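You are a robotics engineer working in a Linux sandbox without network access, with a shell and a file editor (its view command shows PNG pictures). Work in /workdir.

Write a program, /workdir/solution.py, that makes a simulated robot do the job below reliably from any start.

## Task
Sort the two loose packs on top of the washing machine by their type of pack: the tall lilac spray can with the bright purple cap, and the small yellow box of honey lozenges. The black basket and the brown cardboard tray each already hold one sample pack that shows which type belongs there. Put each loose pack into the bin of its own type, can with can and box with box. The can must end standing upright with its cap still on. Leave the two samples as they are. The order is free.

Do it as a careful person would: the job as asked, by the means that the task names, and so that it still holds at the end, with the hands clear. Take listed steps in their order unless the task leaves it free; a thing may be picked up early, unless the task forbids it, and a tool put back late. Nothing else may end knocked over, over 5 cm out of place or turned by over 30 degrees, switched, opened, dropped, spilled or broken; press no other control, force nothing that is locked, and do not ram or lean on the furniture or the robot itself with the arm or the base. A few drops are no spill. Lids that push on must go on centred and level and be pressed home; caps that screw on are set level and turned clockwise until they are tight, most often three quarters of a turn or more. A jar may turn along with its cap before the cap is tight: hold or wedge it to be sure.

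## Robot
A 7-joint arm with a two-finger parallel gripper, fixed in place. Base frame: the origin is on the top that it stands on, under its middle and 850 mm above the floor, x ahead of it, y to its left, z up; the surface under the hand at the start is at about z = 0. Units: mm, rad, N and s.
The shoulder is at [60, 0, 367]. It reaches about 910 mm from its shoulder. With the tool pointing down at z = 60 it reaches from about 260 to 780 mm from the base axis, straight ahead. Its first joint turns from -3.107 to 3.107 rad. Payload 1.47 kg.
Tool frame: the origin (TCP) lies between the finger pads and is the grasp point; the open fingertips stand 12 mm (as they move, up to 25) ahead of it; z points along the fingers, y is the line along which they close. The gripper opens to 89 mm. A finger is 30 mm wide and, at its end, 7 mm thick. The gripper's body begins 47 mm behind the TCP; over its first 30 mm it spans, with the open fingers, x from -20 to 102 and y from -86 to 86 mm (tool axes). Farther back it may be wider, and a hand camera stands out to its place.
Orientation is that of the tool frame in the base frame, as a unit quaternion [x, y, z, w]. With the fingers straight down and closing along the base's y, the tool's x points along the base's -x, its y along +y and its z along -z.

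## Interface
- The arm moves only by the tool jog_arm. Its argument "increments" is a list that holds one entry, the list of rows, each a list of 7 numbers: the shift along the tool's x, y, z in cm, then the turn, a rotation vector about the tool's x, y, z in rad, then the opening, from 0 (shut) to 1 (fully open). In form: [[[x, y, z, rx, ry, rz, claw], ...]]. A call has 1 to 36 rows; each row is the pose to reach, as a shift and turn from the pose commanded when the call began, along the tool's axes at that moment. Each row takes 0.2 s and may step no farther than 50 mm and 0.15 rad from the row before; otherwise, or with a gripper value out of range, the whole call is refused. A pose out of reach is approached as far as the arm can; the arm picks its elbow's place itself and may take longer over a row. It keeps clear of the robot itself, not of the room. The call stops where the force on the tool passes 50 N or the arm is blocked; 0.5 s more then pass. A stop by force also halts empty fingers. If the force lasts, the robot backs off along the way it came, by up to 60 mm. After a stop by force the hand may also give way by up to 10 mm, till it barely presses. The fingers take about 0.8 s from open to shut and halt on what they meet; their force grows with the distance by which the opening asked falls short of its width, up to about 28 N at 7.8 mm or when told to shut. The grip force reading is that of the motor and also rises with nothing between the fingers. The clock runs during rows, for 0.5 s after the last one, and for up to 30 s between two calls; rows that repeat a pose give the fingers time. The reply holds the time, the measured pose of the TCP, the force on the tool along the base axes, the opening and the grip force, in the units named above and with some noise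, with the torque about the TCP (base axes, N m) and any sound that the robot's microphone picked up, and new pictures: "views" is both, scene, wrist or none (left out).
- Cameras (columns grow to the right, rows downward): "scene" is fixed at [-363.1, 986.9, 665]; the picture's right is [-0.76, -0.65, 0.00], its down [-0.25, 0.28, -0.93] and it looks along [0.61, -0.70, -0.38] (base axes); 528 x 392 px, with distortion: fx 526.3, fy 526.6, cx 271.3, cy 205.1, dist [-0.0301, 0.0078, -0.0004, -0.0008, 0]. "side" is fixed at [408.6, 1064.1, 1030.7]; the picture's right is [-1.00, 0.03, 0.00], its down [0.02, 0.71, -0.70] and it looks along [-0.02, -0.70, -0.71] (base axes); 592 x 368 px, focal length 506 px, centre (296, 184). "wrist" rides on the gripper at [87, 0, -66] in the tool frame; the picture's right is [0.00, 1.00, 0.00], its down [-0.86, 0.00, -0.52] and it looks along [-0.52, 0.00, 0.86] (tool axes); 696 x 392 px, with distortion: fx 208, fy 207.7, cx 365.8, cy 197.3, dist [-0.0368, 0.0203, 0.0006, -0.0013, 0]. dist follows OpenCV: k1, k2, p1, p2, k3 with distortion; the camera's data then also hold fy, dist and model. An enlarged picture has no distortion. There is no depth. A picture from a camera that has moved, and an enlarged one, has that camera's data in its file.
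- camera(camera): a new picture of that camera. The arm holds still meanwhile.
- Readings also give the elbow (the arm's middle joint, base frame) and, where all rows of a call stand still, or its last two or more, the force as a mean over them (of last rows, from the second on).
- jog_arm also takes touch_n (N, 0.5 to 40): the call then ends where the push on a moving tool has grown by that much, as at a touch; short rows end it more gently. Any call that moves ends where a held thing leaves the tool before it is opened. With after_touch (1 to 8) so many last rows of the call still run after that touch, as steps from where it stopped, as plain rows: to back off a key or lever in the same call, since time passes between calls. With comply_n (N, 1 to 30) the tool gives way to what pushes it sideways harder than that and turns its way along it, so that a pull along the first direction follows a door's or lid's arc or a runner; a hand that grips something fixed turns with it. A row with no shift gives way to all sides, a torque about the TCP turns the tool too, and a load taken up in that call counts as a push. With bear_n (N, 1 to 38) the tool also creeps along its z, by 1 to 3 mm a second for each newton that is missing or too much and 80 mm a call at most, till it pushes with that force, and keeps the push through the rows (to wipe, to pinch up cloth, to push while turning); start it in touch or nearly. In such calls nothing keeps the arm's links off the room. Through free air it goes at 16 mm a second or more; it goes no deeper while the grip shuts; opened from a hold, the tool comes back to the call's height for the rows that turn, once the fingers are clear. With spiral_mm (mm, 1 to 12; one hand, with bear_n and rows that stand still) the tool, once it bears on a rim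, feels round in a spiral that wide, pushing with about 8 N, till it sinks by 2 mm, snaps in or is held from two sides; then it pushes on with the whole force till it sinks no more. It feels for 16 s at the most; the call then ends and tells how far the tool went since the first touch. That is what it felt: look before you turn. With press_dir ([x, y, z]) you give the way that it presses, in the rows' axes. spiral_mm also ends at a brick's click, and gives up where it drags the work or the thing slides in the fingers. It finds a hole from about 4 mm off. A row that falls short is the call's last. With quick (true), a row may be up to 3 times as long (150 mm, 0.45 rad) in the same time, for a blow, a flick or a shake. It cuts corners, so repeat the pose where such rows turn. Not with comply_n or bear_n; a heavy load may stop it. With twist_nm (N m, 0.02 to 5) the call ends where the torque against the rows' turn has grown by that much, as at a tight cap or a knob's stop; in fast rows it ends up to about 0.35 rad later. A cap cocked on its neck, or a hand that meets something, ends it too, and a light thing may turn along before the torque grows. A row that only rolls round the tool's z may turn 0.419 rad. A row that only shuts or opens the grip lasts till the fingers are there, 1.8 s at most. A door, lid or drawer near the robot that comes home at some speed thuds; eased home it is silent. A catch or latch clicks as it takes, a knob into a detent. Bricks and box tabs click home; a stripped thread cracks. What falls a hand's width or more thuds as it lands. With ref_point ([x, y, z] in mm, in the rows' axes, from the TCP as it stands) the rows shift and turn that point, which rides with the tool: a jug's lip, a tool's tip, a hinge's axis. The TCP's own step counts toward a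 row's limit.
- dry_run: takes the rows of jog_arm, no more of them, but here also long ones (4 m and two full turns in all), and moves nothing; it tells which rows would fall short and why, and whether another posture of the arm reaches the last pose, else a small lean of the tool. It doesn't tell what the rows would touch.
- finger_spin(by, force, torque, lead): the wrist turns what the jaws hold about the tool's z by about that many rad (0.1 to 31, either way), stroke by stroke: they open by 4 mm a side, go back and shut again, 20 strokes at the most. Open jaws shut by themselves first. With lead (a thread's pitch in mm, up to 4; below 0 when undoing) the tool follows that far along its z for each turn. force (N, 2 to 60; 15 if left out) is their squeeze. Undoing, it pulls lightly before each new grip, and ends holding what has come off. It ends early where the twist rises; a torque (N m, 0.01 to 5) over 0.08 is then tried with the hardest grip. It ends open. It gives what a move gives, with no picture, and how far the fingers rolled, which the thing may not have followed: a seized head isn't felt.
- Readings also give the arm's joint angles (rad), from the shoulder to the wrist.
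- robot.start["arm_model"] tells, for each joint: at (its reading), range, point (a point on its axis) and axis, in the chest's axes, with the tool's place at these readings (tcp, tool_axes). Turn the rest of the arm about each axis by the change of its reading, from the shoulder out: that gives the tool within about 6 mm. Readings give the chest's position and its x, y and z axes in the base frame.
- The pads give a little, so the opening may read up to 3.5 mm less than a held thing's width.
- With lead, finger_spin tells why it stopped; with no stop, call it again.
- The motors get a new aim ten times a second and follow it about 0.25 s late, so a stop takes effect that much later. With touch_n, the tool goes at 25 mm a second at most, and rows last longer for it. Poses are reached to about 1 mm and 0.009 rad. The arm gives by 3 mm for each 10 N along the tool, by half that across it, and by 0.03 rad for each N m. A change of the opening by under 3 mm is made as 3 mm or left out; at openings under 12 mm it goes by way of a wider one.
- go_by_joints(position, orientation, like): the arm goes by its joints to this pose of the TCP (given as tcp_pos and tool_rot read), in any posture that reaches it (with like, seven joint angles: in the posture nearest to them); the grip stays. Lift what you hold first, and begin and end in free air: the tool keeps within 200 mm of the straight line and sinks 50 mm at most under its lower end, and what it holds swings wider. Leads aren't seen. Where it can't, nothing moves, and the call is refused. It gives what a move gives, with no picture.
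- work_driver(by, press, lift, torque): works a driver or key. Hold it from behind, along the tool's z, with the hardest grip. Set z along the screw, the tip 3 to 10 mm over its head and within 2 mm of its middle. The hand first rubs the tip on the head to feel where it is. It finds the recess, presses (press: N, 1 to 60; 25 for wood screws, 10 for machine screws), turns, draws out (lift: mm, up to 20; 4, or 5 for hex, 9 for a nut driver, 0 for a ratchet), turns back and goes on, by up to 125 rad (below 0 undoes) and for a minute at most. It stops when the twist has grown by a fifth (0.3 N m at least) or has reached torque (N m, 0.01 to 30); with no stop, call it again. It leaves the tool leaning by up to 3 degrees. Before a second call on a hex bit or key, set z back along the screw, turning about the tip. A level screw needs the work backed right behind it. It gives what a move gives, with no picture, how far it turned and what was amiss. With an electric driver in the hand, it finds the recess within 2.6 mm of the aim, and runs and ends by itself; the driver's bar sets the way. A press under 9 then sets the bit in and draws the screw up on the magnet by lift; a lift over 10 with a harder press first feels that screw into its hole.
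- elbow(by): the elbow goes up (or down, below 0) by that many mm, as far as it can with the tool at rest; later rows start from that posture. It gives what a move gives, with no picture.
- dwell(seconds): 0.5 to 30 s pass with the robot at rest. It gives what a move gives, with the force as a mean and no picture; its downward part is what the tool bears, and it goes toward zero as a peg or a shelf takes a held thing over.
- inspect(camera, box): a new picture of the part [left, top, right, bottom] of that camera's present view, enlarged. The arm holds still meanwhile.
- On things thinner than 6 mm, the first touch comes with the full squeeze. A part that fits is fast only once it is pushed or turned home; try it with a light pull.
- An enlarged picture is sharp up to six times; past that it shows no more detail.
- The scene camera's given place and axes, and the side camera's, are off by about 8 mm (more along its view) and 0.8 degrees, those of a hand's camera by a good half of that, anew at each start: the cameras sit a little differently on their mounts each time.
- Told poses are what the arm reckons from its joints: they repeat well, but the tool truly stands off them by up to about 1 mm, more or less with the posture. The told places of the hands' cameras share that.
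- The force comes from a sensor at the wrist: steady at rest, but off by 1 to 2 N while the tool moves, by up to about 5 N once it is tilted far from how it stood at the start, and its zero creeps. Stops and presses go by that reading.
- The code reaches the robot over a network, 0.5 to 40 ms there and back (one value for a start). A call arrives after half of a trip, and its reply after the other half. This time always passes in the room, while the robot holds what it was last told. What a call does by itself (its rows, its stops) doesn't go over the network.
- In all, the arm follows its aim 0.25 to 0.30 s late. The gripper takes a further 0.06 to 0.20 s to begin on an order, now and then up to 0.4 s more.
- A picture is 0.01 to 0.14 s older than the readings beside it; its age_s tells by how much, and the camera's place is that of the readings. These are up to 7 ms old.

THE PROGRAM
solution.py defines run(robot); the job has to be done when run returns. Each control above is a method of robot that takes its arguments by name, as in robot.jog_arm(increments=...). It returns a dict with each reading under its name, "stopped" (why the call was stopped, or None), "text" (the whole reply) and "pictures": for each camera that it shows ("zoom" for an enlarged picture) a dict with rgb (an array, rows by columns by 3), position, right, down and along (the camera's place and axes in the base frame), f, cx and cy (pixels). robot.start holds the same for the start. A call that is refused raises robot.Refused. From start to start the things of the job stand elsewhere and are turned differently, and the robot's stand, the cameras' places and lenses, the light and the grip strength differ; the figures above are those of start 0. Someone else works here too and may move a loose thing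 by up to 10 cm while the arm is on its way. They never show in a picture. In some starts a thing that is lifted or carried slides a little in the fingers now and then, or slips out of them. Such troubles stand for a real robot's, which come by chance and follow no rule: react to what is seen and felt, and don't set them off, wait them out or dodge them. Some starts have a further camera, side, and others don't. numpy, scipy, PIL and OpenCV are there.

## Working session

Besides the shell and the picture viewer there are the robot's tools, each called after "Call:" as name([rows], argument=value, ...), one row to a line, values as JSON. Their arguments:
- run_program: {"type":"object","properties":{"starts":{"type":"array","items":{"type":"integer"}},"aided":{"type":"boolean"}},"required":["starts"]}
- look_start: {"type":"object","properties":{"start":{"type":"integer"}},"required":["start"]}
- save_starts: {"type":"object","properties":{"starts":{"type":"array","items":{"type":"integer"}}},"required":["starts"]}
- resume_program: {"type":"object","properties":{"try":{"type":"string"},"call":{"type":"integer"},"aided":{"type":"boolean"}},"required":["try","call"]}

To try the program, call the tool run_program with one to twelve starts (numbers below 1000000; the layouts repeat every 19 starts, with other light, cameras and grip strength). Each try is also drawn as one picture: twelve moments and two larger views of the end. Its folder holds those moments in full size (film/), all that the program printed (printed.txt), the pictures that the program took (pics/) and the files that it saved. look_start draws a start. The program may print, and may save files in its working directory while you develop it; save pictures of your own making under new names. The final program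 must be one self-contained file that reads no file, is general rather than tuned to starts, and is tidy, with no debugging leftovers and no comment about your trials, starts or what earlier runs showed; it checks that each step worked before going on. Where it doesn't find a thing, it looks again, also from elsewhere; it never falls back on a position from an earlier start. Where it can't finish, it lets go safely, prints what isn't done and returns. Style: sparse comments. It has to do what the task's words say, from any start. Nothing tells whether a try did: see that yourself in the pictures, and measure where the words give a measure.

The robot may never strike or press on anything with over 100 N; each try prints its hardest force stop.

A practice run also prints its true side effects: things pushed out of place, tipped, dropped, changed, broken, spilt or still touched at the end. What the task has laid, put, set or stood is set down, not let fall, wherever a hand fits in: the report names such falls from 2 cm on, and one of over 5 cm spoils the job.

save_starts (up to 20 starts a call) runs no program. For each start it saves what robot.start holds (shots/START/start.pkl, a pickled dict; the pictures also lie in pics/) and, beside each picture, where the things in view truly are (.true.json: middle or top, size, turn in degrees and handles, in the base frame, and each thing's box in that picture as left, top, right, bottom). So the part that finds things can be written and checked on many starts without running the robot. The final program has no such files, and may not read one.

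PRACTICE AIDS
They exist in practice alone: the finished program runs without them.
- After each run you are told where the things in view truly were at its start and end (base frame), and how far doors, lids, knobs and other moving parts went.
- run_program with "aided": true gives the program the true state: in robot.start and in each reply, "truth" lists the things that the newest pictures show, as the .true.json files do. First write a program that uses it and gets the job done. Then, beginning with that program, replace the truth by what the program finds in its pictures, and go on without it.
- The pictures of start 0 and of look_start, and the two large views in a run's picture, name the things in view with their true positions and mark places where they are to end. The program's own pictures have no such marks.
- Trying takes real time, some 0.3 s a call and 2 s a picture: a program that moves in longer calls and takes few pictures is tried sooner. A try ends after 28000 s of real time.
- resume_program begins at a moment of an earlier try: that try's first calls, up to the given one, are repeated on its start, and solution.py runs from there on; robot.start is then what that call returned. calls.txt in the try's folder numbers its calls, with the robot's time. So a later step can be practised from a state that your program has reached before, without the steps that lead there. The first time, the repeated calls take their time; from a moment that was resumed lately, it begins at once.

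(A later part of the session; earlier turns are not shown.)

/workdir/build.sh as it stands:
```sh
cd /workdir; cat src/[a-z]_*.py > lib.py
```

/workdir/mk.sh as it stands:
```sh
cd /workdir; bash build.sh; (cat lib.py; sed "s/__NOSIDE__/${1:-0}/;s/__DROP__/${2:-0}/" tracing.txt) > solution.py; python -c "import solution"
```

Call:
run_program(starts=[92,93,94,95,96,97,98,99,100,101,102,103])

```text
start 92: the program ran to its end; ended at 204 s after 132 calls; force stops 0; side effects: none; picture: runs/028_start92/film.png
truly, at the start (base frame, mm): lozenge box middle [298.0, 262.0, 35.0], turned -133.0 degrees; black basket top [364.0, 145.0, 3.0], turned -135.0 degrees; air freshener can middle [335.0, 358.0, 106.0], turned -115.0 degrees; bulb tray top [562.0, 371.0, 3.0], turned -135.0 degrees; air freshener can cap middle [335.0, 358.0, 220.0], turned -115.0 degrees; disinfectant can cap middle [633.0, 442.0, 179.0], turned -135.0 degrees; toiletry basket middle [364.0, 145.0, 59.0], turned -135.0 degrees; face mask box middle [346.0, 92.0, 49.0], turned -135.0 degrees; wool wash bottle middle [567.0, 95.0, 623.0], turned -134.0 degrees; washer cold valve middle [639.0, -3.0, 170.0], turned to 90.0 degrees (shut 0.0, open 90.0); washer hot valve middle [738.0, 96.0, 170.0], turned to 90.0 degrees (shut 0.0, open 90.0); stain powder tub middle [500.0, 2.0, 586.0], turned -136.0 degrees; bulb tray middle [562.0, 371.0, 18.0], turned -135.0 degrees; disinfectant can middle [633.0, 442.0, 87.0], turned -135.0 degrees; fabric softener bottle middle [650.0, 174.0, 653.0], turned -133.0 degrees; wool wash bottle middle [619.0, 39.0, 623.0], turned -134.0 degrees
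truly, at the end (base frame, mm): lozenge box middle [404.0, 173.0, 39.0], turned -161.0 degrees; air freshener can middle [516.0, 323.0, 110.0], turned -133.0 degrees; bulb tray top [562.0, 371.0, 3.0], turned -135.0 degrees; stain powder tub middle [413.0, -87.0, 586.0], turned -133.0 degrees; stain stick middle [320.0, -132.0, 580.0], turned -143.0 degrees; stain stick middle [354.0, -164.0, 580.0], turned -140.0 degrees; washer cold valve middle [639.0, -3.0, 170.0], turned to 90.0 degrees (shut 0.0, open 90.0); face mask box middle [347.0, 92.0, 49.0], turned -135.0 degrees; stain powder tub middle [500.0, 2.0, 586.0], turned -136.0 degrees; toiletry basket middle [364.0, 145.0, 59.0], turned -135.0 degrees; stain stick cap middle [320.0, -132.0, 620.0], turned -143.0 degrees; stain stick cap middle [354.0, -164.0, 620.0], turned -140.0 degrees; stain powder tub cap middle [413.0, -87.0, 637.0], turned -133.0 degrees; spray starch can middle [280.0, -185.0, 624.0], turned -137.0 degrees; stain powder tub cap middle [500.0, 2.0, 637.0], turned -136.0 degrees; spray starch can middle [333.0, -235.0, 624.0], turned -128.0 degrees
truly, parts that move: washer cold valve turns from 0 (shut) to 90 (open) degrees: 90 at the start, 90 to 90 on the way, 90 at the end; washer hot valve turns from 0 (shut) to 90 (open) degrees: 90 at the start, 90 to 90 on the way, 90 at the end; washing machine program dial turns from 0 (shut) to 315 (open) degrees: 0 at the start, 0 to 0 on the way, 0 at the end; washing machine power button slides from 0 (shut) to 2 (open) mm: -0 at the start, -0 to -0 on the way, -0 at the end; washing machine start button slides from 0 (shut) to 2 (open) mm: -0 at the start, -0 to -0 on the way, -0 at the end; tumble dryer water tank slides from 0 (shut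) to 200 (open) mm: 0 at the start, 0 to 0 on the way, 0 at the end; washing machine soap drawer slides from 0 (shut) to 200 (open) mm: 0 at the start, 0 to 0 on the way, 0 at the end
The box is in its bin.
The can is in its bin.

start 93: the program ran to its end; ended at 251 s after 182 calls; force stops 0; side effects: none; picture: runs/028_start93/film.png
truly, at the start (base frame, mm): lozenge box middle [12.0, -328.0, 35.0], turned -49.0 degrees; black basket top [337.0, -340.0, 3.0], turned -90.0 degrees; air freshener can middle [114.0, -213.0, 106.0], turned -41.0 degrees; bulb tray top [317.0, -40.0, 3.0], turned -90.0 degrees; washer cold valve middle [454.0, -250.0, 170.0], turned to 90.0 degrees (shut 0.0, open 90.0); washer hot valve middle [454.0, -110.0, 170.0], turned to 90.0 degrees (shut 0.0, open 90.0); air freshener can cap middle [114.0, -213.0, 220.0], turned -41.0 degrees; toiletry basket middle [337.0, -340.0, 59.0], turned -90.0 degrees; face mask box middle [362.0, -390.0, 49.0], turned -90.0 degrees; bulb tray middle [317.0, -40.0, 18.0], turned -90.0 degrees; disinfectant can cap middle [317.0, 60.0, 179.0], turned -90.0 degrees; disinfectant can middle [317.0, 60.0, 87.0], turned -90.0 degrees
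truly, at the end (base frame, mm): lozenge box middle [335.0, -294.0, 39.0], turned 51.0 degrees; black basket top [337.0, -340.0, 3.0], turned -90.0 degrees; air freshener can middle [314.0, -71.0, 110.0], turned -47.0 degrees; toiletry basket middle [337.0, -340.0, 59.0], turned -90.0 degrees; face mask box middle [362.0, -390.0, 49.0], turned -90.0 degrees; air freshener can cap middle [314.0, -71.0, 224.0], turned -47.0 degrees; washer cold valve middle [454.0, -250.0, 170.0], turned to 90.0 degrees (shut 0.0, open 90.0)
truly, parts that move: washer cold valve turns from 0 (shut) to 90 (open) degrees: 90 at the start, 90 to 90 on the way, 90 at the end; washer hot valve turns from 0 (shut) to 90 (open) degrees: 90 at the start, 90 to 90 on the way, 90 at the end; washing machine program dial turns from 0 (shut) to 315 (open) degrees: 0 at the start, 0 to 0 on the way, 0 at the end; washing machine soap drawer slides from 0 (shut) to 200 (open) mm: 0 at the start, 0 to 0 on the way, 0 at the end; tumble dryer water tank slides from 0 (shut) to 200 (open) mm: 0 at the start, 0 to 0 on the way, 0 at the end
Looking again: the pack has slid in the fingers
The box is in its bin.
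The can is in its bin.

start 94: the simulator could not run this start; take another

start 95: the program ran to its end; ended at 183 s after 111 calls; force stops 0; side effects: none; picture: runs/028_start95/film.png
truly, at the start (base frame, mm): lozenge box middle [233.0, 153.0, 35.0], turned 32.0 degrees; black basket top [513.0, -4.0, 3.0], turned -135.0 degrees; air freshener can middle [497.0, 288.0, 106.0], turned 24.0 degrees; bulb tray top [711.0, 222.0, 3.0], turned -135.0 degrees; face mask box middle [496.0, -57.0, 49.0], turned -135.0 degrees; toiletry basket middle [513.0, -4.0, 59.0], turned -135.0 degrees; washer cold valve middle [639.0, -3.0, 170.0], turned to 90.0 degrees (shut 0.0, open 90.0); handkerchief middle [107.0, -66.0, 1.0], its own corners [[99.0, 117.0, 1.0], [-68.0, -28.0, 1.0], [114.0, -240.0, 1.0], [281.0, -95.0, 1.0]], 100% lying open; air freshener can cap middle [497.0, 288.0, 220.0], turned 24.0 degrees; stain powder tub middle [500.0, 2.0, 586.0], turned -136.0 degrees; washer hot valve middle [738.0, 96.0, 170.0], turned to 90.0 degrees (shut 0.0, open 90.0); lint vacuum middle [103.0, -350.0, 26.0], turned -135.0 degrees
truly, at the end (base frame, mm): lozenge box middle [553.0, 26.0, 39.0], turned 91.0 degrees; black basket top [513.0, -4.0, 3.0], turned -135.0 degrees; air freshener can middle [665.0, 176.0, 110.0], turned 29.0 degrees; bulb tray top [711.0, 222.0, 3.0], turned -135.0 degrees; air freshener can cap middle [665.0, 176.0, 224.0], turned 29.0 degrees; washer hot valve middle [738.0, 96.0, 170.0], turned to 90.0 degrees (shut 0.0, open 90.0); washer cold valve middle [639.0, -3.0, 170.0], turned to 90.0 degrees (shut 0.0, open 90.0); disinfectant can cap middle [782.0, 293.0, 179.0], turned -135.0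 degrees; toiletry basket middle [513.0, -4.0, 59.0], turned -135.0 degrees; bulb tray middle [711.0, 222.0, 18.0], turned -135.0 degrees; disinfectant can middle [782.0, 293.0, 87.0], turned -135.0 degrees; wool wash bottle middle [567.0, 95.0, 623.0], turned -134.0 degrees; face mask box middle [496.0, -57.0, 49.0], turned -135.0 degrees; stain powder tub middle [500.0, 2.0, 586.0], turned -136.0 degrees; fabric softener bottle middle [650.0, 174.0, 653.0], turned -133.0 degrees; fabric softener bottle middle [749.0, 277.0, 653.0], turned -137.0 degrees
truly, parts that move: washer cold valve turns from 0 (shut) to 90 (open) degrees: 90 at the start, 90 to 90 on the way, 90 at the end; washer hot valve turns from 0 (shut) to 90 (open) degrees: 90 at the start, 90 to 90 on the way, 90 at the end; washing machine soap drawer slides from 0 (shut) to 200 (open) mm: 0 at the start, 0 to 0 on the way, 0 at the end; washing machine program dial turns from 0 (shut) to 315 (open) degrees: 0 at the start, 0 to 0 on the way, 0 at the end; washing machine power button slides from 0 (shut) to 2 (open) mm: -0 at the start, -0 to -0 on the way, -0 at the end; washing machine start button slides from 0 (shut) to 2 (open) mm: -0 at the start, -0 to -0 on the way, -0 at the end; tumble dryer water tank slides from 0 (shut) to 200 (open) mm: 0 at the start, 0 to 0 on the way, 0 at the end
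The box is in its bin.
The can is in its bin.

start 96: the program ran to its end; ended at 196 s after 121 calls; force stops 0; side effects: none; picture: runs/028_start96/film.png
truly, at the start (base frame, mm): lozenge box middle [266.0, 70.0, 35.0], turned 179.0 degrees; black basket top [360.0, -111.0, 3.0], turned 180.0 degrees; air freshener can middle [550.0, 95.0, 106.0], turned -137.0 degrees; bulb tray top [660.0, -91.0, 3.0], turned 180.0 degrees; air freshener can cap middle [550.0, 95.0, 220.0], turned -137.0 degrees; toiletry basket middle [360.0, -111.0, 59.0], turned 180.0 degrees; washing machine power button middle [370.0, 166.0, -89.0], slid to -0.0 (shut 0.0, open 2.0); washing machine program dial middle [525.0, 174.0, -73.0], turned to 0.0 degrees (shut 0.0, open 315.0); face mask box middle [310.0, -136.0, 49.0], turned 180.0 degrees; washing machine start button middle [265.0, 166.0, -89.0], slid to -0.0 (shut 0.0, open 2.0)
truly, at the end (base frame, mm): lozenge box middle [411.0, -116.0, 39.0], turned -138.0 degrees; black basket top [360.0, -111.0, 3.0], turned 180.0 degrees; air freshener can middle [625.0, -96.0, 110.0], turned -147.0 degrees; bulb tray top [660.0, -91.0, 3.0], turned 180.0 degrees; air freshener can cap middle [625.0, -96.0, 224.0], turned -147.0 degrees; toiletry basket middle [360.0, -111.0, 59.0], turned 180.0 degrees; face mask box middle [310.0, -136.0, 49.0], turned 180.0 degrees; disinfectant can cap middle [760.0, -91.0, 179.0], turned 180.0 degrees; wool wash bottle middle [467.0, -284.0, 623.0], turned -179.0 degrees; fabric softener bottle middle [582.0, -287.0, 653.0], turned -178.0 degrees
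truly, parts that move: washing machine power button slides from 0 (shut) to 2 (open) mm: -0 at the start, -0 to -0 on the way, -0 at the end; washing machine program dial turns from 0 (shut) to 315 (open) degrees: 0 at the start, 0 to 0 on the way, 0 at the end; washing machine start button slides from 0 (shut) to 2 (open) mm: -0 at the start, -0 to -0 on the way, -0 at the end; washing machine soap drawer slides from 0 (shut) to 200 (open) mm: 0 at the start, 0 to 0 on the way, 0 at the end; washer hot valve turns from 0 (shut) to 90 (open) degrees: 90 at the start, 90 to 90 on the way, 90 at the end; washer cold valve turns from 0 (shut) to 90 (open) degrees: 90 at the start, 90 to 90 on the way, 90 at the end; tumble dryer water tank slides from 0 (shut) to 200 (open) mm: 0 at the start, 0 to 0 on the way, 0 at the end; tumble dryer program dial turns from 0 (shut) to 315 (open) degrees: 0 at the start, 0 to 0 on the way, 0 at the end
Looking again: the basket is not where it was
The box is in its bin.
The can is in its bin.

start 97: the simulator could not run this start; take another

start 98: the program ran to its end; ended at 187 s after 124 calls; force stops 0; side effects: none; picture: runs/028_start98/film.png
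truly, at the start (base frame, mm): lozenge box middle [424.0, 158.0, 35.0], turned -107.0 degrees; black basket top [501.0, 8.0, 3.0], turned -135.0 degrees; air freshener can middle [431.0, 347.0, 106.0], turned 88.0 degrees; bulb tray top [699.0, 234.0, 3.0], turned -135.0 degrees; air freshener can cap middle [431.0, 347.0, 220.0], turned 88.0 degrees; toiletry basket middle [501.0, 8.0, 59.0], turned -135.0 degrees; washer cold valve middle [639.0, -3.0, 170.0], turned to 90.0 degrees (shut 0.0, open 90.0); face mask box middle [484.0, -45.0, 49.0], turned -135.0 degrees; washer hot valve middle [738.0, 96.0, 170.0], turned to 90.0 degrees (shut 0.0, open 90.0)
truly, at the end (base frame, mm): lozenge box middle [537.0, 47.0, 39.0], turned -90.0 degrees; black basket top [501.0, 8.0, 3.0], turned -135.0 degrees; air freshener can middle [670.0, 213.0, 110.0], turned 41.0 degrees; bulb tray top [699.0, 234.0, 3.0], turned -135.0 degrees; air freshener can cap middle [670.0, 213.0, 224.0], turned 41.0 degrees; disinfectant can cap middle [770.0, 305.0, 179.0], turned -135.0 degrees; washer hot valve middle [738.0, 96.0, 170.0], turned to 90.0 degrees (shut 0.0, open 90.0); washer cold valve middle [639.0, -3.0, 170.0], turned to 90.0 degrees (shut 0.0, open 90.0); disinfectant can middle [770.0, 305.0, 87.0], turned -135.0 degrees; bulb tray middle [699.0, 234.0, 18.0], turned -135.0 degrees; toiletry basket middle [501.0, 8.0, 59.0], turned -135.0 degrees; face mask box middle [484.0, -45.0, 49.0], turned -135.0 degrees
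truly, parts that move: washer cold valve turns from 0 (shut) to 90 (open) degrees: 90 at the start, 90 to 90 on the way, 90 at the end; washer hot valve turns from 0 (shut) to 90 (open) degrees: 90 at the start, 90 to 90 on the way, 90 at the end; tumble dryer water tank slides from 0 (shut) to 200 (open) mm: 0 at the start, 0 to 0 on the way, 0 at the end
The box is in its bin.
The can is in its bin.

start 99: the program ran to its end; ended at 367 s after 229 calls; force stops 0; side effects: none; picture: runs/028_start99/film.png
truly, at the start (base frame, mm): lozenge box middle [155.0, -319.0, 35.0], turned 96.0 degrees; black basket top [350.0, -340.0, 3.0], turned -90.0 degrees; air freshener can middle [46.0, -215.0, 106.0], turned -65.0 degrees; bulb tray top [330.0, -40.0, 3.0], turned -90.0 degrees; air freshener can cap middle [46.0, -215.0, 220.0], turned -65.0 degrees; handkerchief middle [122.0, -671.0, 1.0], its own corners [[-13.0, -547.0, 1.0], [-29.0, -768.0, 1.0], [250.0, -789.0, 1.0], [266.0, -569.0, 1.0]], 100% lying open; tumble dryer water tank middle [-42.0, -642.0, -82.0], slid to 0.0 (shut 0.0, open 200.0)
truly, at the end (base frame, mm): lozenge box middle [350.0, -286.0, 39.0], turned 139.0 degrees; black basket top [350.0, -340.0, 3.0], turned -90.0 degrees; air freshener can middle [330.0, -86.0, 110.0], turned -137.0 degrees; stain powder tub middle [352.0, -346.0, 586.0], turned -91.0 degrees; face mask box middle [375.0, -390.0, 49.0], turned -90.0 degrees; washer cold valve middle [454.0, -250.0, 170.0], turned to 90.0 degrees (shut 0.0, open 90.0); toiletry basket middle [350.0, -340.0, 59.0], turned -90.0 degrees; stain powder tub cap middle [352.0, -346.0, 637.0], turned -91.0 degrees; wool wash bottle middle [334.0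, -233.0, 623.0], turned -89.0 degrees; air freshener can cap middle [330.0, -86.0, 224.0], turned -137.0 degrees; wool wash bottle middle [411.0, -235.0, 623.0], turned -89.0 degrees; washer hot valve middle [454.0, -110.0, 170.0], turned to 90.0 degrees (shut 0.0, open 90.0); handkerchief middle [122.0, -671.0, 1.0], its own corners [[-13.0, -547.0, 1.0], [-29.0, -768.0, 1.0], [250.0, -789.0, 1.0], [266.0, -569.0, 1.0]], 100% lying open; fabric softener bottle middle [337.0, -118.0, 653.0], turned -88.0 degrees; wool wash bottle cap middle [334.0, -233.0, 710.0], turned -89.0 degrees
truly, parts that move: tumble dryer water tank slides from 0 (shut) to 200 (open) mm: 0 at the start, 0 to 0 on the way, 0 at the end; washing machine program dial turns from 0 (shut) to 315 (open) degrees: 0 at the start, 0 to 0 on the way, 0 at the end; washer cold valve turns from 0 (shut) to 90 (open) degrees: 90 at the start, 90 to 90 on the way, 90 at the end; washer hot valve turns from 0 (shut) to 90 (open) degrees: 90 at the start, 90 to 90 on the way, 90 at the end; washing machine soap drawer slides from 0 (shut) to 200 (open) mm: 0 at the start, 0 to 0 on the way, 0 at the end
Looking again: the tray is not where it was
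Looking again: the tray is not where it was
Looking again: stopped in row 7: the held thing left the tool; the commanded pose is now the measured one
Looking again: stopped in row 4: the held thing left the tool; the commanded pose is now the measured one
Looking again: the tray is not where it was
The box is in its bin.
The can is in its bin.

start 100: the program ran to its end; ended at 182 s after 111 calls; force stops 0; side effects: none; picture: runs/028_start100/film.png
truly, at the start (base frame, mm): lozenge box middle [254.0, 366.0, 35.0], turned -159.0 degrees; black basket top [353.0, 156.0, 3.0], turned -135.0 degrees; air freshener can middle [370.0, 407.0, 106.0], turned -40.0 degrees; bulb tray top [551.0, 383.0, 3.0], turned -135.0 degrees; air freshener can cap middle [370.0, 407.0, 220.0], turned -40.0 degrees; toiletry basket middle [353.0, 156.0, 59.0], turned -135.0 degrees; washer cold valve middle [639.0, -3.0, 170.0], turned to 90.0 degrees (shut 0.0, open 90.0); washer hot valve middle [738.0, 96.0, 170.0], turned to 90.0 degrees (shut 0.0, open 90.0); face mask box middle [335.0, 103.0, 49.0], turned -135.0 degrees; disinfectant can cap middle [621.0, 453.0, 179.0], turned -135.0 degrees; bulb tray middle [551.0, 383.0, 18.0], turned -135.0 degrees; disinfectant can middle [621.0, 453.0, 87.0], turned -135.0 degrees; wool wash bottle middle [567.0, 95.0, 623.0], turned -134.0 degrees; fabric softener bottle middle [650.0, 174.0, 653.0], turned -133.0 degrees; stain powder tub middle [413.0, -87.0, 586.0], turned -133.0 degrees
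truly, at the end (base frame, mm): lozenge box middle [387.0, 188.0, 39.0], turned -176.0 degrees; black basket top [353.0, 156.0, 3.0], turned -135.0 degrees; air freshener can middle [542.0, 381.0, 110.0], turned -89.0 degrees; bulb tray top [551.0, 383.0, 3.0], turned -135.0 degrees; air freshener can cap middle [542.0, 381.0, 224.0], turned -89.0 degrees; disinfectant can cap middle [622.0, 453.0, 179.0], turned -135.0 degrees; wool wash bottle middle [567.0, 95.0, 623.0], turned -134.0 degrees; toiletry basket middle [353.0, 156.0, 59.0], turned -135.0 degrees; disinfectant can middle [622.0, 453.0, 87.0], turned -135.0 degrees; fabric softener bottle middle [650.0, 174.0, 653.0], turned -133.0 degrees; face mask box middle [335.0, 103.0, 49.0], turned -135.0 degrees; bulb tray middle [551.0, 383.0, 18.0], turned -135.0 degrees; washer hot valve middle [738.0, 96.0, 170.0], turned to 90.0 degrees (shut 0.0, open 90.0); washer cold valve middle [639.0, -3.0, 170.0], turned to 90.0 degrees (shut 0.0, open 90.0); fabric softener bottle middle [749.0, 277.0, 653.0], turned -137.0 degrees; stain powder tub middle [413.0, -87.0, 586.0], turned -133.0 degrees
truly, parts that move: washer cold valve turns from 0 (shut) to 90 (open) degrees: 90 at the start, 90 to 90 on the way, 90 at the end; washer hot valve turns from 0 (shut) to 90 (open) degrees: 90 at the start, 90 to 90 on the way, 90 at the end; washing machine soap drawer slides from 0 (shut) to 200 (open) mm: 0 at the start, 0 to 0 on the way, 0 at the end; washing machine program dial turns from 0 (shut) to 315 (open) degrees: 0 at the start, 0 to 0 on the way, 0 at the end; washing machine power button slides from 0 (shut) to 2 (open) mm: -0 at the start, -0 to -0 on the way, -0 at the end; washing machine start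 button slides from 0 (shut) to 2 (open) mm: -0 at the start, -0 to -0 on the way, -0 at the end; tumble dryer water tank slides from 0 (shut) to 200 (open) mm: 0 at the start, 0 to 0 on the way, 0 at the end
Looking again: the sample box is not where it was
The box is in its bin.
The can is in its bin.

start 101: the program ran to its end; ended at 209 s after 142 calls; force stops 0; side effects: none; picture: runs/028_start101/film.png
truly, at the start (base frame, mm): lozenge box middle [221.0, 233.0, 35.0], turned 0.0 degrees; black basket top [397.0, 113.0, 3.0], turned -135.0 degrees; air freshener can middle [364.0, 335.0, 106.0], turned 95.0 degrees; bulb tray top [595.0, 339.0, 3.0], turned -135.0 degrees; air freshener can cap middle [364.0, 335.0, 220.0], turned 95.0 degrees; washing machine power button middle [144.0, 379.0, -89.0], slid to -0.0 (shut 0.0, open 2.0); washing machine program dial middle [248.0, 495.0, -73.0], turned to 0.0 degrees (shut 0.0, open 315.0); washing machine start button middle [70.0, 305.0, -89.0], slid to -0.0 (shut 0.0, open 2.0)
truly, at the end (base frame, mm): lozenge box middle [434.0, 150.0, 39.0], turned -86.0 degrees; air freshener can middle [557.0, 303.0, 110.0], turned 56.0 degrees; bulb tray top [595.0, 339.0, 3.0], turned -135.0 degrees; face mask box middle [379.0, 59.0, 49.0], turned -135.0 degrees; washer cold valve middle [604.0, 33.0, 170.0], turned to 90.0 degrees (shut 0.0, open 90.0); toiletry basket middle [397.0, 113.0, 59.0], turned -135.0 degrees; handkerchief middle [71.0, -30.0, 1.0], its own corners [[64.0, 153.0, 1.0], [-104.0, 8.0, 1.0], [79.0, -205.0, 1.0], [246.0, -60.0, 1.0]], 100% lying open; washer hot valve middle [703.0, 132.0, 170.0], turned to 90.0 degrees (shut 0.0, open 90.0);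 air freshener can cap middle [557.0, 303.0, 224.0], turned 56.0 degrees; lint vacuum middle [67.0, -315.0, 26.0], turned -135.0 degrees
truly, parts that move: washing machine power button slides from 0 (shut) to 2 (open) mm: -0 at the start, -0 to -0 on the way, -0 at the end; washing machine program dial turns from 0 (shut) to 315 (open) degrees: 0 at the start, 0 to 0 on the way, 0 at the end; washing machine start button slides from 0 (shut) to 2 (open) mm: -0 at the start, -0 to -0 on the way, -0 at the end; washer hot valve turns from 0 (shut) to 90 (open) degrees: 90 at the start, 90 to 90 on the way, 90 at the end; washer cold valve turns from 0 (shut) to 90 (open) degrees: 90 at the start, 90 to 90 on the way, 90 at the end; washing machine soap drawer slides from 0 (shut) to 200 (open) mm: 0 at the start, 0 to 0 on the way, 0 at the end; tumble dryer water tank slides from 0 (shut) to 200 (open) mm: 0 at the start, 0 to 0 on the way, 0 at the end
The box is in its bin.
The can is in its bin.

start 102: the program ran to its end; ended at 220 s after 144 calls; force stops 0; side effects: none; picture: runs/028_start102/film.png
truly, at the start (base frame, mm): lozenge box middle [301.0, 93.0, 35.0], turned -169.0 degrees; black basket top [515.0, -6.0, 3.0], turned -135.0 degrees; air freshener can middle [413.0, 324.0, 106.0], turned 61.0 degrees; bulb tray top [713.0, 220.0, 3.0], turned -135.0 degrees; face mask box middle [498.0, -59.0, 49.0], turned -135.0 degrees; toiletry basket middle [515.0, -6.0, 59.0], turned -135.0 degrees; washer cold valve middle [639.0, -3.0, 170.0], turned to 90.0 degrees (shut 0.0, open 90.0); handkerchief middle [107.0, -66.0, 1.0], its own corners [[99.0, 117.0, 1.0], [-68.0, -28.0, 1.0], [114.0, -240.0, 1.0], [281.0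, -95.0, 1.0]], 100% lying open; stain powder tub middle [413.0, -87.0, 586.0], turned -133.0 degrees; stain stick middle [320.0, -132.0, 580.0], turned -143.0 degrees; stain stick middle [354.0, -164.0, 580.0], turned -140.0 degrees; stain stick middle [387.0, -199.0, 580.0], turned -143.0 degrees; air freshener can cap middle [413.0, 324.0, 220.0], turned 61.0 degrees; stain powder tub middle [500.0, 2.0, 586.0], turned -136.0 degrees; washer hot valve middle [738.0, 96.0, 170.0], turned to 90.0 degrees (shut 0.0, open 90.0); stain stick cap middle [320.0, -132.0, 620.0], turned -143.0 degrees
truly, at the end (base frame, mm): lozenge box middle [551.0, 24.0, 39.0], turned -88.0 degrees; air freshener can middle [673.0, 175.0, 110.0], turned 61.0 degrees; bulb tray top [713.0, 220.0, 3.0], turned -135.0 degrees; air freshener can cap middle [673.0, 175.0, 224.0], turned 61.0 degrees; disinfectant can cap middle [784.0, 291.0, 179.0], turned -135.0 degrees; washer hot valve middle [738.0, 96.0, 170.0], turned to 90.0 degrees (shut 0.0, open 90.0); disinfectant can middle [784.0, 291.0, 87.0], turned -135.0 degrees; washer cold valve middle [639.0, -3.0, 170.0], turned to 90.0 degrees (shut 0.0, open 90.0); bulb tray middle [713.0, 220.0, 18.0], turned -135.0 degrees; fabric softener bottle middle [650.0, 174.0, 653.0], turned -133.0 degrees; fabric softener bottle middle [749.0, 277.0, 653.0], turned -137.0 degrees; wool wash bottle middle [567.0, 95.0, 623.0], turned -134.0 degrees; stain powder tub middle [500.0, 2.0, 586.0], turned -136.0 degrees; toiletry basket middle [516.0, -6.0, 59.0], turned -135.0 degrees; hand soap bottle middle [1025.0, 375.0, 547.0], turned -145.0 degrees; stain powder tub cap middle [500.0, 2.0, 637.0], turned -136.0 degrees
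truly, parts that move: washer cold valve turns from 0 (shut) to 90 (open) degrees: 90 at the start, 90 to 90 on the way, 90 at the end; washer hot valve turns from 0 (shut) to 90 (open) degrees: 90 at the start, 90 to 90 on the way, 90 at the end; washing machine power button slides from 0 (shut) to 2 (open) mm: -0 at the start, -0 to -0 on the way, -0 at the end; washing machine program dial turns from 0 (shut) to 315 (open) degrees: 0 at the start, 0 to 0 on the way, 0 at the end; washing machine start button slides from 0 (shut) to 2 (open) mm: -0 at the start, -0 to -0 on the way, -0 at the end; tumble dryer water tank slides from 0 (shut) to 200 (open) mm: 0 at the start, 0 to 0 on the way, 0 at the end; washing machine soap drawer slides from 0 (shut) to 200 (open) mm: 0 at the start, 0 to 0 on the way, 0 at the end
The box is in its bin.
The can is in its bin.

start 103: the program ran to its end; ended at 184 s after 115 calls; force stops 0; side effects: none; picture: runs/028_start103/film.png
truly, at the start (base frame, mm): lozenge box middle [159.0, -256.0, 35.0], turned 101.0 degrees; black basket top [347.0, -340.0, 3.0], turned -90.0 degrees; air freshener can middle [69.0, -201.0, 106.0], turned 127.0 degrees; bulb tray top [327.0, -40.0, 3.0], turned -90.0 degrees; washer cold valve middle [454.0, -250.0, 170.0], turned to 90.0 degrees (shut 0.0, open 90.0); toiletry basket middle [347.0, -340.0, 59.0], turned -90.0 degrees; washer hot valve middle [454.0, -110.0, 170.0], turned to 90.0 degrees (shut 0.0, open 90.0); face mask box middle [372.0, -390.0, 49.0], turned -90.0 degrees; air freshener can cap middle [69.0, -201.0, 220.0], turned 127.0 degrees; bulb tray middle [327.0, -40.0, 18.0], turned -90.0 degrees; disinfectant can cap middle [327.0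, 60.0, 179.0], turned -90.0 degrees; disinfectant can middle [327.0, 60.0, 87.0], turned -90.0 degrees
truly, at the end (base frame, mm): lozenge box middle [347.0, -287.0, 39.0], turned 139.0 degrees; black basket top [347.0, -340.0, 3.0], turned -90.0 degrees; air freshener can middle [324.0, -55.0, 110.0], turned 101.0 degrees; bulb tray top [327.0, -40.0, 3.0], turned -90.0 degrees; air freshener can cap middle [324.0, -55.0, 224.0], turned 101.0 degrees; toiletry basket middle [347.0, -340.0, 59.0], turned -90.0 degrees; washer cold valve middle [454.0, -250.0, 170.0], turned to 90.0 degrees (shut 0.0, open 90.0); face mask box middle [372.0, -390.0, 49.0], turned -90.0 degrees; washer hot valve middle [454.0, -110.0, 170.0], turned to 90.0 degrees (shut 0.0, open 90.0); disinfectant can cap middle [327.0, 60.0, 179.0], turned -90.0 degrees; bulb tray middle [327.0, -40.0, 18.0], turned -90.0 degrees
truly, parts that move: washer cold valve turns from 0 (shut) to 90 (open) degrees: 90 at the start, 90 to 90 on the way, 90 at the end; washer hot valve turns from 0 (shut) to 90 (open) degrees: 90 at the start, 90 to 90 on the way, 90 at the end; washing machine program dial turns from 0 (shut) to 315 (open) degrees: 0 at the start, 0 to 0 on the way, 0 at the end; washing machine soap drawer slides from 0 (shut) to 200 (open) mm: 0 at the start, 0 to 0 on the way, 0 at the end
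The box is in its bin.
The can is in its bin.
```

```bash
cd /workdir && ls runs/028_start99; sed -n '8,10p' runs/028_start99/calls.txt | cut -c1-400; python - <<'E'
import numpy as np,cv2
# true end positions against the bins (copied from the report): can, tray, yaw, box, basket, yaw
R={92:((516,323),(562,371),-135,(404,173),(364,145),-135),93:((314,-71),(317,-40),-90,(335,-294),(337,-340),-90),95:((665,176),(711,222),-135,(553,26),(513,-4),-135),96:((625,-96),(660,-91),180,(411,-116),(360,-111),180),98:((670,213),(699,234),-135,(537,47),(501,8),-135),99:((330,-86),(330,-40),-90,(350,-286),(350,-340),-90),100:((542,381),(551,383),-135,(387,188),(353,156),-135),101:((557,303),(595,339),-135,(434,150),(397,113),-135),102:((673,175),(713,220),-135,(551,24),(516,-6),-135),103:((324,-55),(327,-40),-90,(347,-287),(347,-340),-90)}
def loc(p,c,a):
    a=np.radians(a);d=np.subtract(p,c);return np.round([d@[np.cos(a),np.sin(a)],d@[-np.sin(a),np.cos(a)]])
for s,r in R.items():print(s,'can in tray (half 150x80)',loc(*r[:3]),'box in basket (half 125x74)',loc(*r[3:]))
ims=[cv2.resize(cv2.imread(f'runs/028_start{s}/film.png')[600:,:640],(400,250),interpolation=cv2.INTER_AREA) for s in R]
for i,s in zip(ims,R):cv2.putText(i,str(s),(2,18),0,.6,(0,0,255),2)
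ims+=[0*ims[0]]*2
cv2.imwrite('m2.png',np.vstack([np.hstack(ims[k:k+4]) for k in(0,4,8)]))
E
```

```text
calls.txt
film
film.png
pics
printed.txt
solution.py
8 15.5 s camera
9 15.5 s camera
10 15.6 s camera
92 can in tray (half 150x80) [66.  1.] box in basket (half 125x74) [-48.   8.]
93 can in tray (half 150x80) [31. -3.] box in basket (half 125x74) [-46.  -2.]
95 can in tray (half 150x80) [65. -0.] box in basket (half 125x74) [-49.   7.]
96 can in tray (half 150x80) [35.  5.] box in basket (half 125x74) [-51.   5.]
98 can in tray (half 150x80) [35. -6.] box in basket (half 125x74) [-53.  -2.]
99 can in tray (half 150x80) [46. -0.] box in basket (half 125x74) [-54.   0.]
100 can in tray (half 150x80) [ 8. -5.] box in basket (half 125x74) [-47.   1.]
101 can in tray (half 150x80) [52. -1.] box in basket (half 125x74) [-52.   0.]
102 can in tray (half 150x80) [60.  4.] box in basket (half 125x74) [-46.   4.]
103 can in tray (half 150x80) [15. -3.] box in basket (half 125x74) [-53.   0.]
```

View /workdir/m2.png

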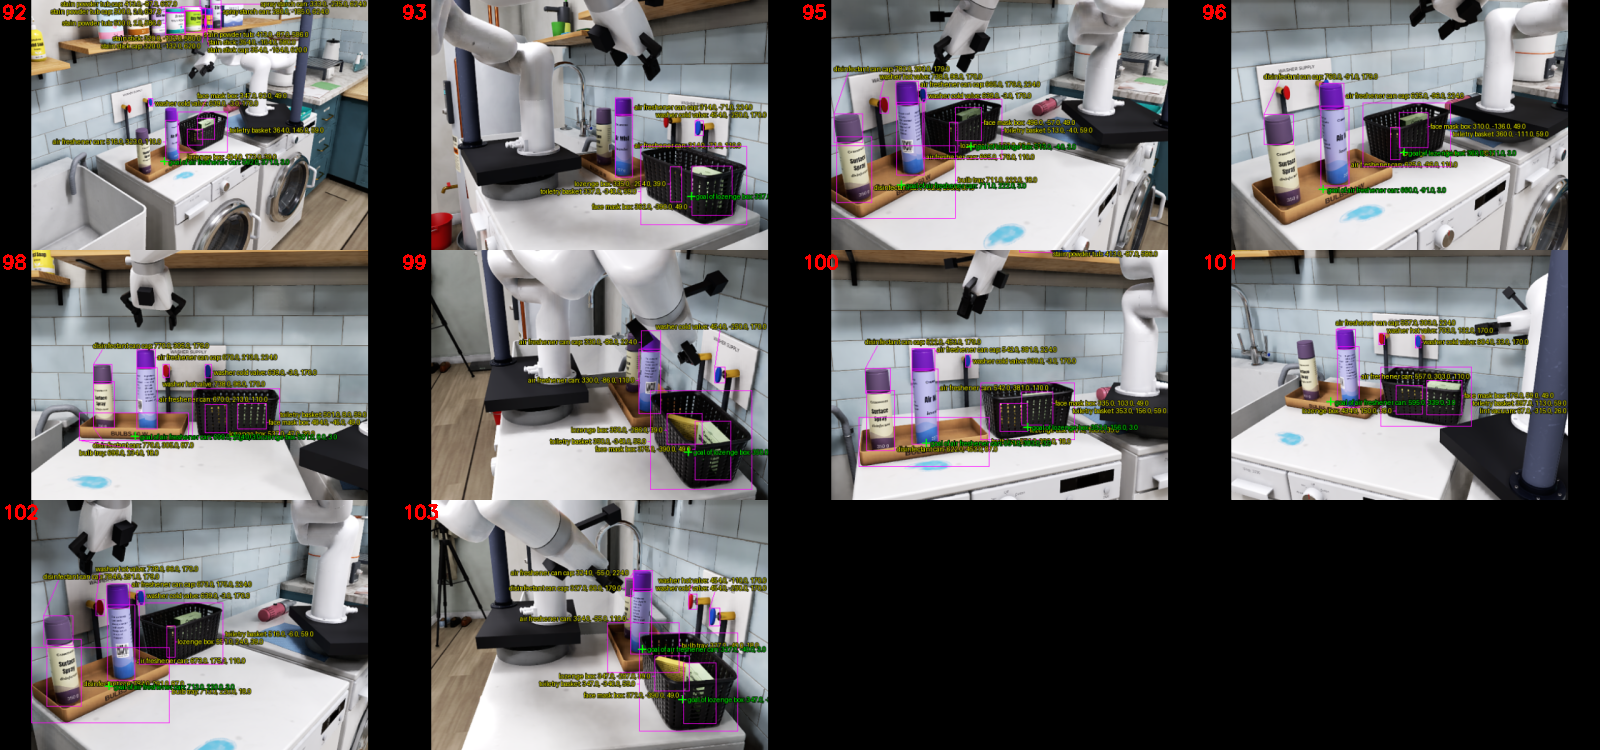

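View /workdir/runs/028_start99/film.png

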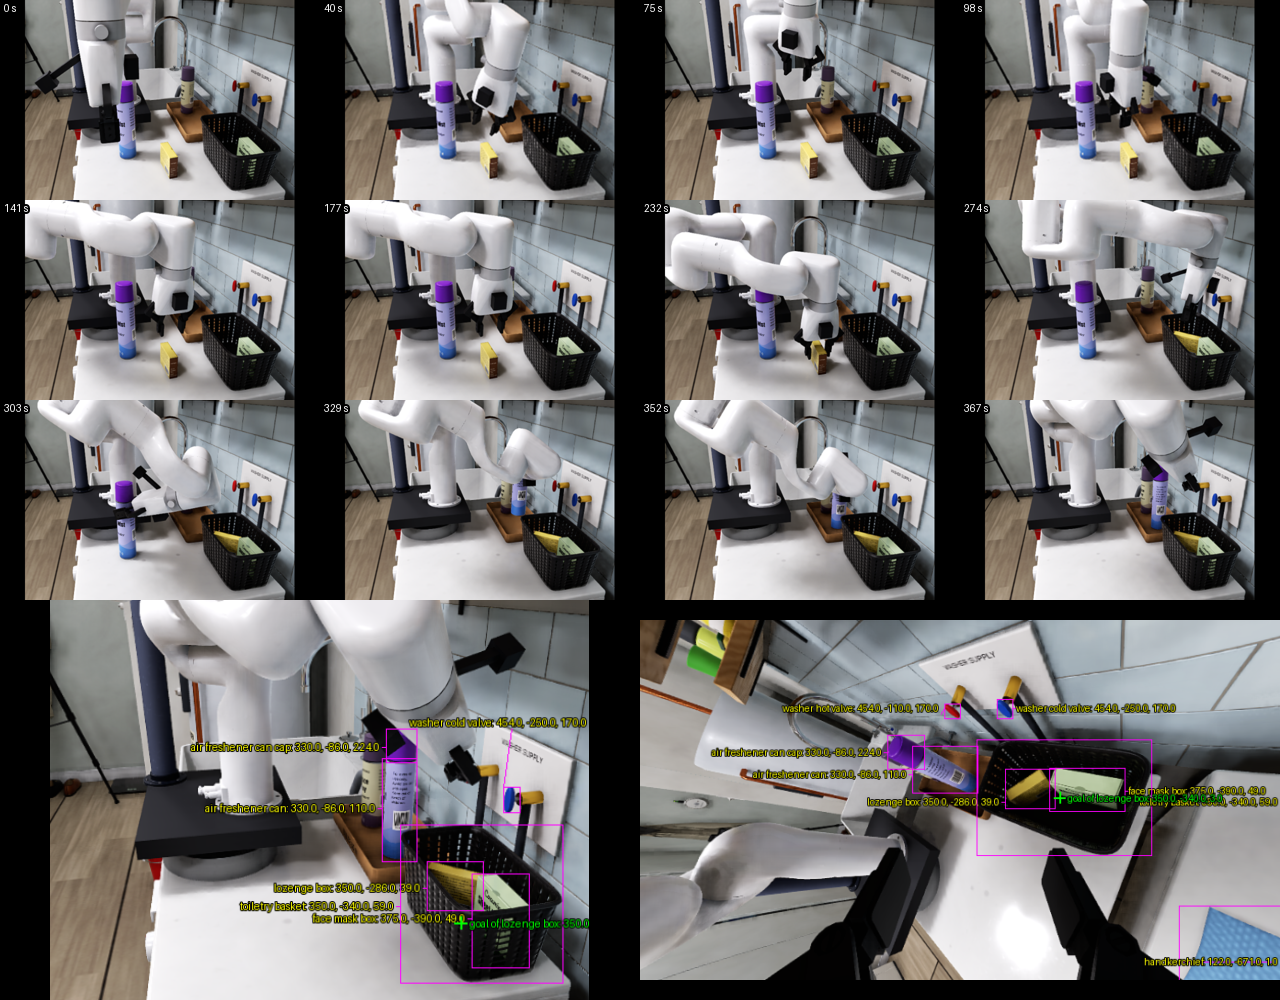

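```bash
cd /workdir && bash mk.sh && echo traced
```

```text
traced
```

Call:
run_program(starts=[99,96])

```text
start 99: the program ran to its end; ended at 420 s after 245 calls; force stops 0; side effects: none; picture: runs/029_start99/film.png
truly, at the start (base frame, mm): lozenge box middle [155.0, -319.0, 35.0], turned 96.0 degrees; black basket top [350.0, -340.0, 3.0], turned -90.0 degrees; air freshener can middle [46.0, -215.0, 106.0], turned -65.0 degrees; bulb tray top [330.0, -40.0, 3.0], turned -90.0 degrees; air freshener can cap middle [46.0, -215.0, 220.0], turned -65.0 degrees; handkerchief middle [122.0, -671.0, 1.0], its own corners [[-13.0, -547.0, 1.0], [-29.0, -768.0, 1.0], [250.0, -789.0, 1.0], [266.0, -569.0, 1.0]], 100% lying open; tumble dryer water tank middle [-42.0, -642.0, -82.0], slid to 0.0 (shut 0.0, open 200.0)
truly, at the end (base frame, mm): lozenge box middle [349.0, -285.0, 47.0], turned 167.0 degrees; black basket top [350.0, -340.0, 3.0], turned -90.0 degrees; air freshener can middle [328.0, -69.0, 110.0], turned -61.0 degrees; stain powder tub middle [352.0, -346.0, 586.0], turned -91.0 degrees; wool wash bottle middle [334.0, -233.0, 623.0], turned -89.0 degrees; stain powder tub cap middle [352.0, -346.0, 637.0], turned -91.0 degrees; wool wash bottle middle [411.0, -235.0, 623.0], turned -89.0 degrees; fabric softener bottle middle [337.0, -118.0, 653.0], turned -88.0 degrees; air freshener can cap middle [328.0, -69.0, 224.0], turned -61.0 degrees; wool wash bottle cap middle [334.0, -233.0, 710.0], turned -89.0 degrees; washer cold valve middle [454.0, -250.0, 170.0], turned to 90.0 degrees (shut 0.0, open 90.0); toiletry basket middle [350.0, -340.0, 59.0], turned -90.0 degrees; fabric softener bottle middle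 [334.0, 26.0, 653.0], turned -92.0 degrees; washer hot valve middle [454.0, -110.0, 170.0], turned to 90.0 degrees (shut 0.0, open 90.0); face mask box middle [375.0, -390.0, 49.0], turned -90.0 degrees
truly, parts that move: tumble dryer water tank slides from 0 (shut) to 200 (open) mm: 0 at the start, 0 to 0 on the way, 0 at the end; washing machine program dial turns from 0 (shut) to 315 (open) degrees: 0 at the start, 0 to 0 on the way, 0 at the end; washer cold valve turns from 0 (shut) to 90 (open) degrees: 90 at the start, 90 to 90 on the way, 90 at the end; washer hot valve turns from 0 (shut) to 90 (open) degrees: 90 at the start, 90 to 90 on the way, 90 at the end; washing machine soap drawer slides from 0 (shut) to 200 (open) mm: 0 at the start, 0 to 0 on the way, 0 at the end
Looking again: stopped in row 5: the held thing left the tool; the commanded pose is now the measured one
Looking again: the tray is not where it was
Looking again: the tray is not where it was
Looking again: the box is not where it was
The box is in its bin.
The can is in its bin.

start 96: the program ran to its end; ended at 187 s after 122 calls; force stops 0; side effects: none; picture: runs/029_start96/film.png
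truly, at the start (base frame, mm): lozenge box middle [266.0, 70.0, 35.0], turned 179.0 degrees; black basket top [360.0, -111.0, 3.0], turned 180.0 degrees; air freshener can middle [550.0, 95.0, 106.0], turned -137.0 degrees; bulb tray top [660.0, -91.0, 3.0], turned 180.0 degrees; air freshener can cap middle [550.0, 95.0, 220.0], turned -137.0 degrees; toiletry basket middle [360.0, -111.0, 59.0], turned 180.0 degrees; washing machine power button middle [370.0, 166.0, -89.0], slid to -0.0 (shut 0.0, open 2.0); washing machine program dial middle [525.0, 174.0, -73.0], turned to 0.0 degrees (shut 0.0, open 315.0); face mask box middle [310.0, -136.0, 49.0], turned 180.0 degrees; washing machine start button middle [265.0, 166.0, -89.0], slid to -0.0 (shut 0.0, open 2.0)
truly, at the end (base frame, mm): lozenge box middle [418.0, -111.0, 39.0], turned 53.0 degrees; black basket top [360.0, -111.0, 3.0], turned 180.0 degrees; air freshener can middle [613.0, -89.0, 110.0], turned -147.0 degrees; bulb tray top [660.0, -91.0, 3.0], turned 180.0 degrees; air freshener can cap middle [613.0, -89.0, 224.0], turned -147.0 degrees; disinfectant can cap middle [760.0, -91.0, 179.0], turned 180.0 degrees; fabric softener bottle middle [582.0, -287.0, 653.0], turned -178.0 degrees; wool wash bottle middle [467.0, -284.0, 623.0], turned -179.0 degrees; fabric softener bottle middle [725.0, -284.0, 653.0], turned 178.0 degrees; disinfectant can middle [760.0, -91.0, 87.0], turned 180.0 degrees
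truly, parts that move: washing machine power button slides from 0 (shut) to 2 (open) mm: -0 at the start, -0 to -0 on the way, -0 at the end; washing machine program dial turns from 0 (shut) to 315 (open) degrees: 0 at the start, 0 to 0 on the way, 0 at the end; washing machine start button slides from 0 (shut) to 2 (open) mm: -0 at the start, -0 to -0 on the way, -0 at the end; washing machine soap drawer slides from 0 (shut) to 200 (open) mm: 0 at the start, 0 to 0 on the way, 0 at the end; washer hot valve turns from 0 (shut) to 90 (open) degrees: 90 at the start, 90 to 90 on the way, 90 at the end; tumble dryer water tank slides from 0 (shut) to 200 (open) mm: 0 at the start, 0 to 0 on the way, 0 at the end; tumble dryer program dial turns from 0 (shut) to 315 (open) degrees: 0 at the start, 0 to 0 on the way, 0 at the end; washer cold valve turns from 0 (shut) to 90 (open) degrees: 90 at the start, 90 to 90 on the way, 90 at the end
The box is in its bin.
The can is in its bin.
```

```bash
cd /workdir && cp final_v2.txt solution.py; grep -h -E "^look.*(tray|basket|sample box|sample can)[0-9]|^!!" runs/029_start99/trace.txt runs/029_start96/trace.txt | cut -c1-150; echo; grep -E "^look.*(tray|basket)[0-9]{2}" runs/01[3-9]*/trace.txt runs/02[0-7]*/trace.txt | cut -c6-110
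```

```text
look 2 survey tcp [  35. -346.  320.] w 88.7 basket6 tray7 can6 box6 sample can7 sample box6 +taps missed unsighted 
!! stopped in row 5: the held thing left the tool; the commanded pose is now the measured one ['place', 'travel', '_fol', 'follow']
look 22 pick tcp [ 124. -322.   28.] w 88.4 tray23 missed unsighted 
!! the tray is not where it was ['pick', 'check_unchanged']
look 28 travel tcp [  78. -295.   95.] w 69.3 tray23 box6 missed unsighted grip [ 4.3 -0.9 20. ] [ 0.01 -1.    0.01]
!! the tray is not where it was ['place', 'travel', 'check_unchanged']
!! the box is not where it was ['pick', 'travel', 'check_unchanged']

013_start46/trace.txt:look 1 survey tcp [ 113. -192.  427.] w 88.8 tray21 missed unsighted can 
013_start46/trace.txt:look 29 travel tcp [ 327. -120.  234.] w 53.3 basket19 can13 box25 sample box11 mis
014_start51/trace.txt:look 23 recover tcp [357. -60. 218.] w 56.8 tray27 missed can unsighted tray grip [
014_start54/trace.txt:look 7 travel tcp [519. 331. 206.] w 56.7 tray23 missed can unsighted grip [-22.9  
020_start66/trace.txt:look 1 survey tcp [ 128. -338.  308.] w 88.9 basket29 tray8 can9 box5 sample can8 s
020_start67/trace.txt:look 2 survey tcp [332.  29. 320.] w 88.8 tray1208 +sample can missed unsighted 
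020_start67/trace.txt:look 21 touch_down tcp [392. -31.  75.] w 23.7 tray1251 missed taps unsighted tray 
020_start67/trace.txt:look 23 survey tcp [258. 262. 252.] w 35.1 tray1261 sample can6 missed taps unsight
027_start86/trace.txt:look 12 travel tcp [ 172. -182.  197.] w 88.7 tray45 missed unsighted tray 
027_start86/trace.txt:look 14 survey tcp [ 417. -214.  339.] w 88.7 tray40 missed unsighted 
```

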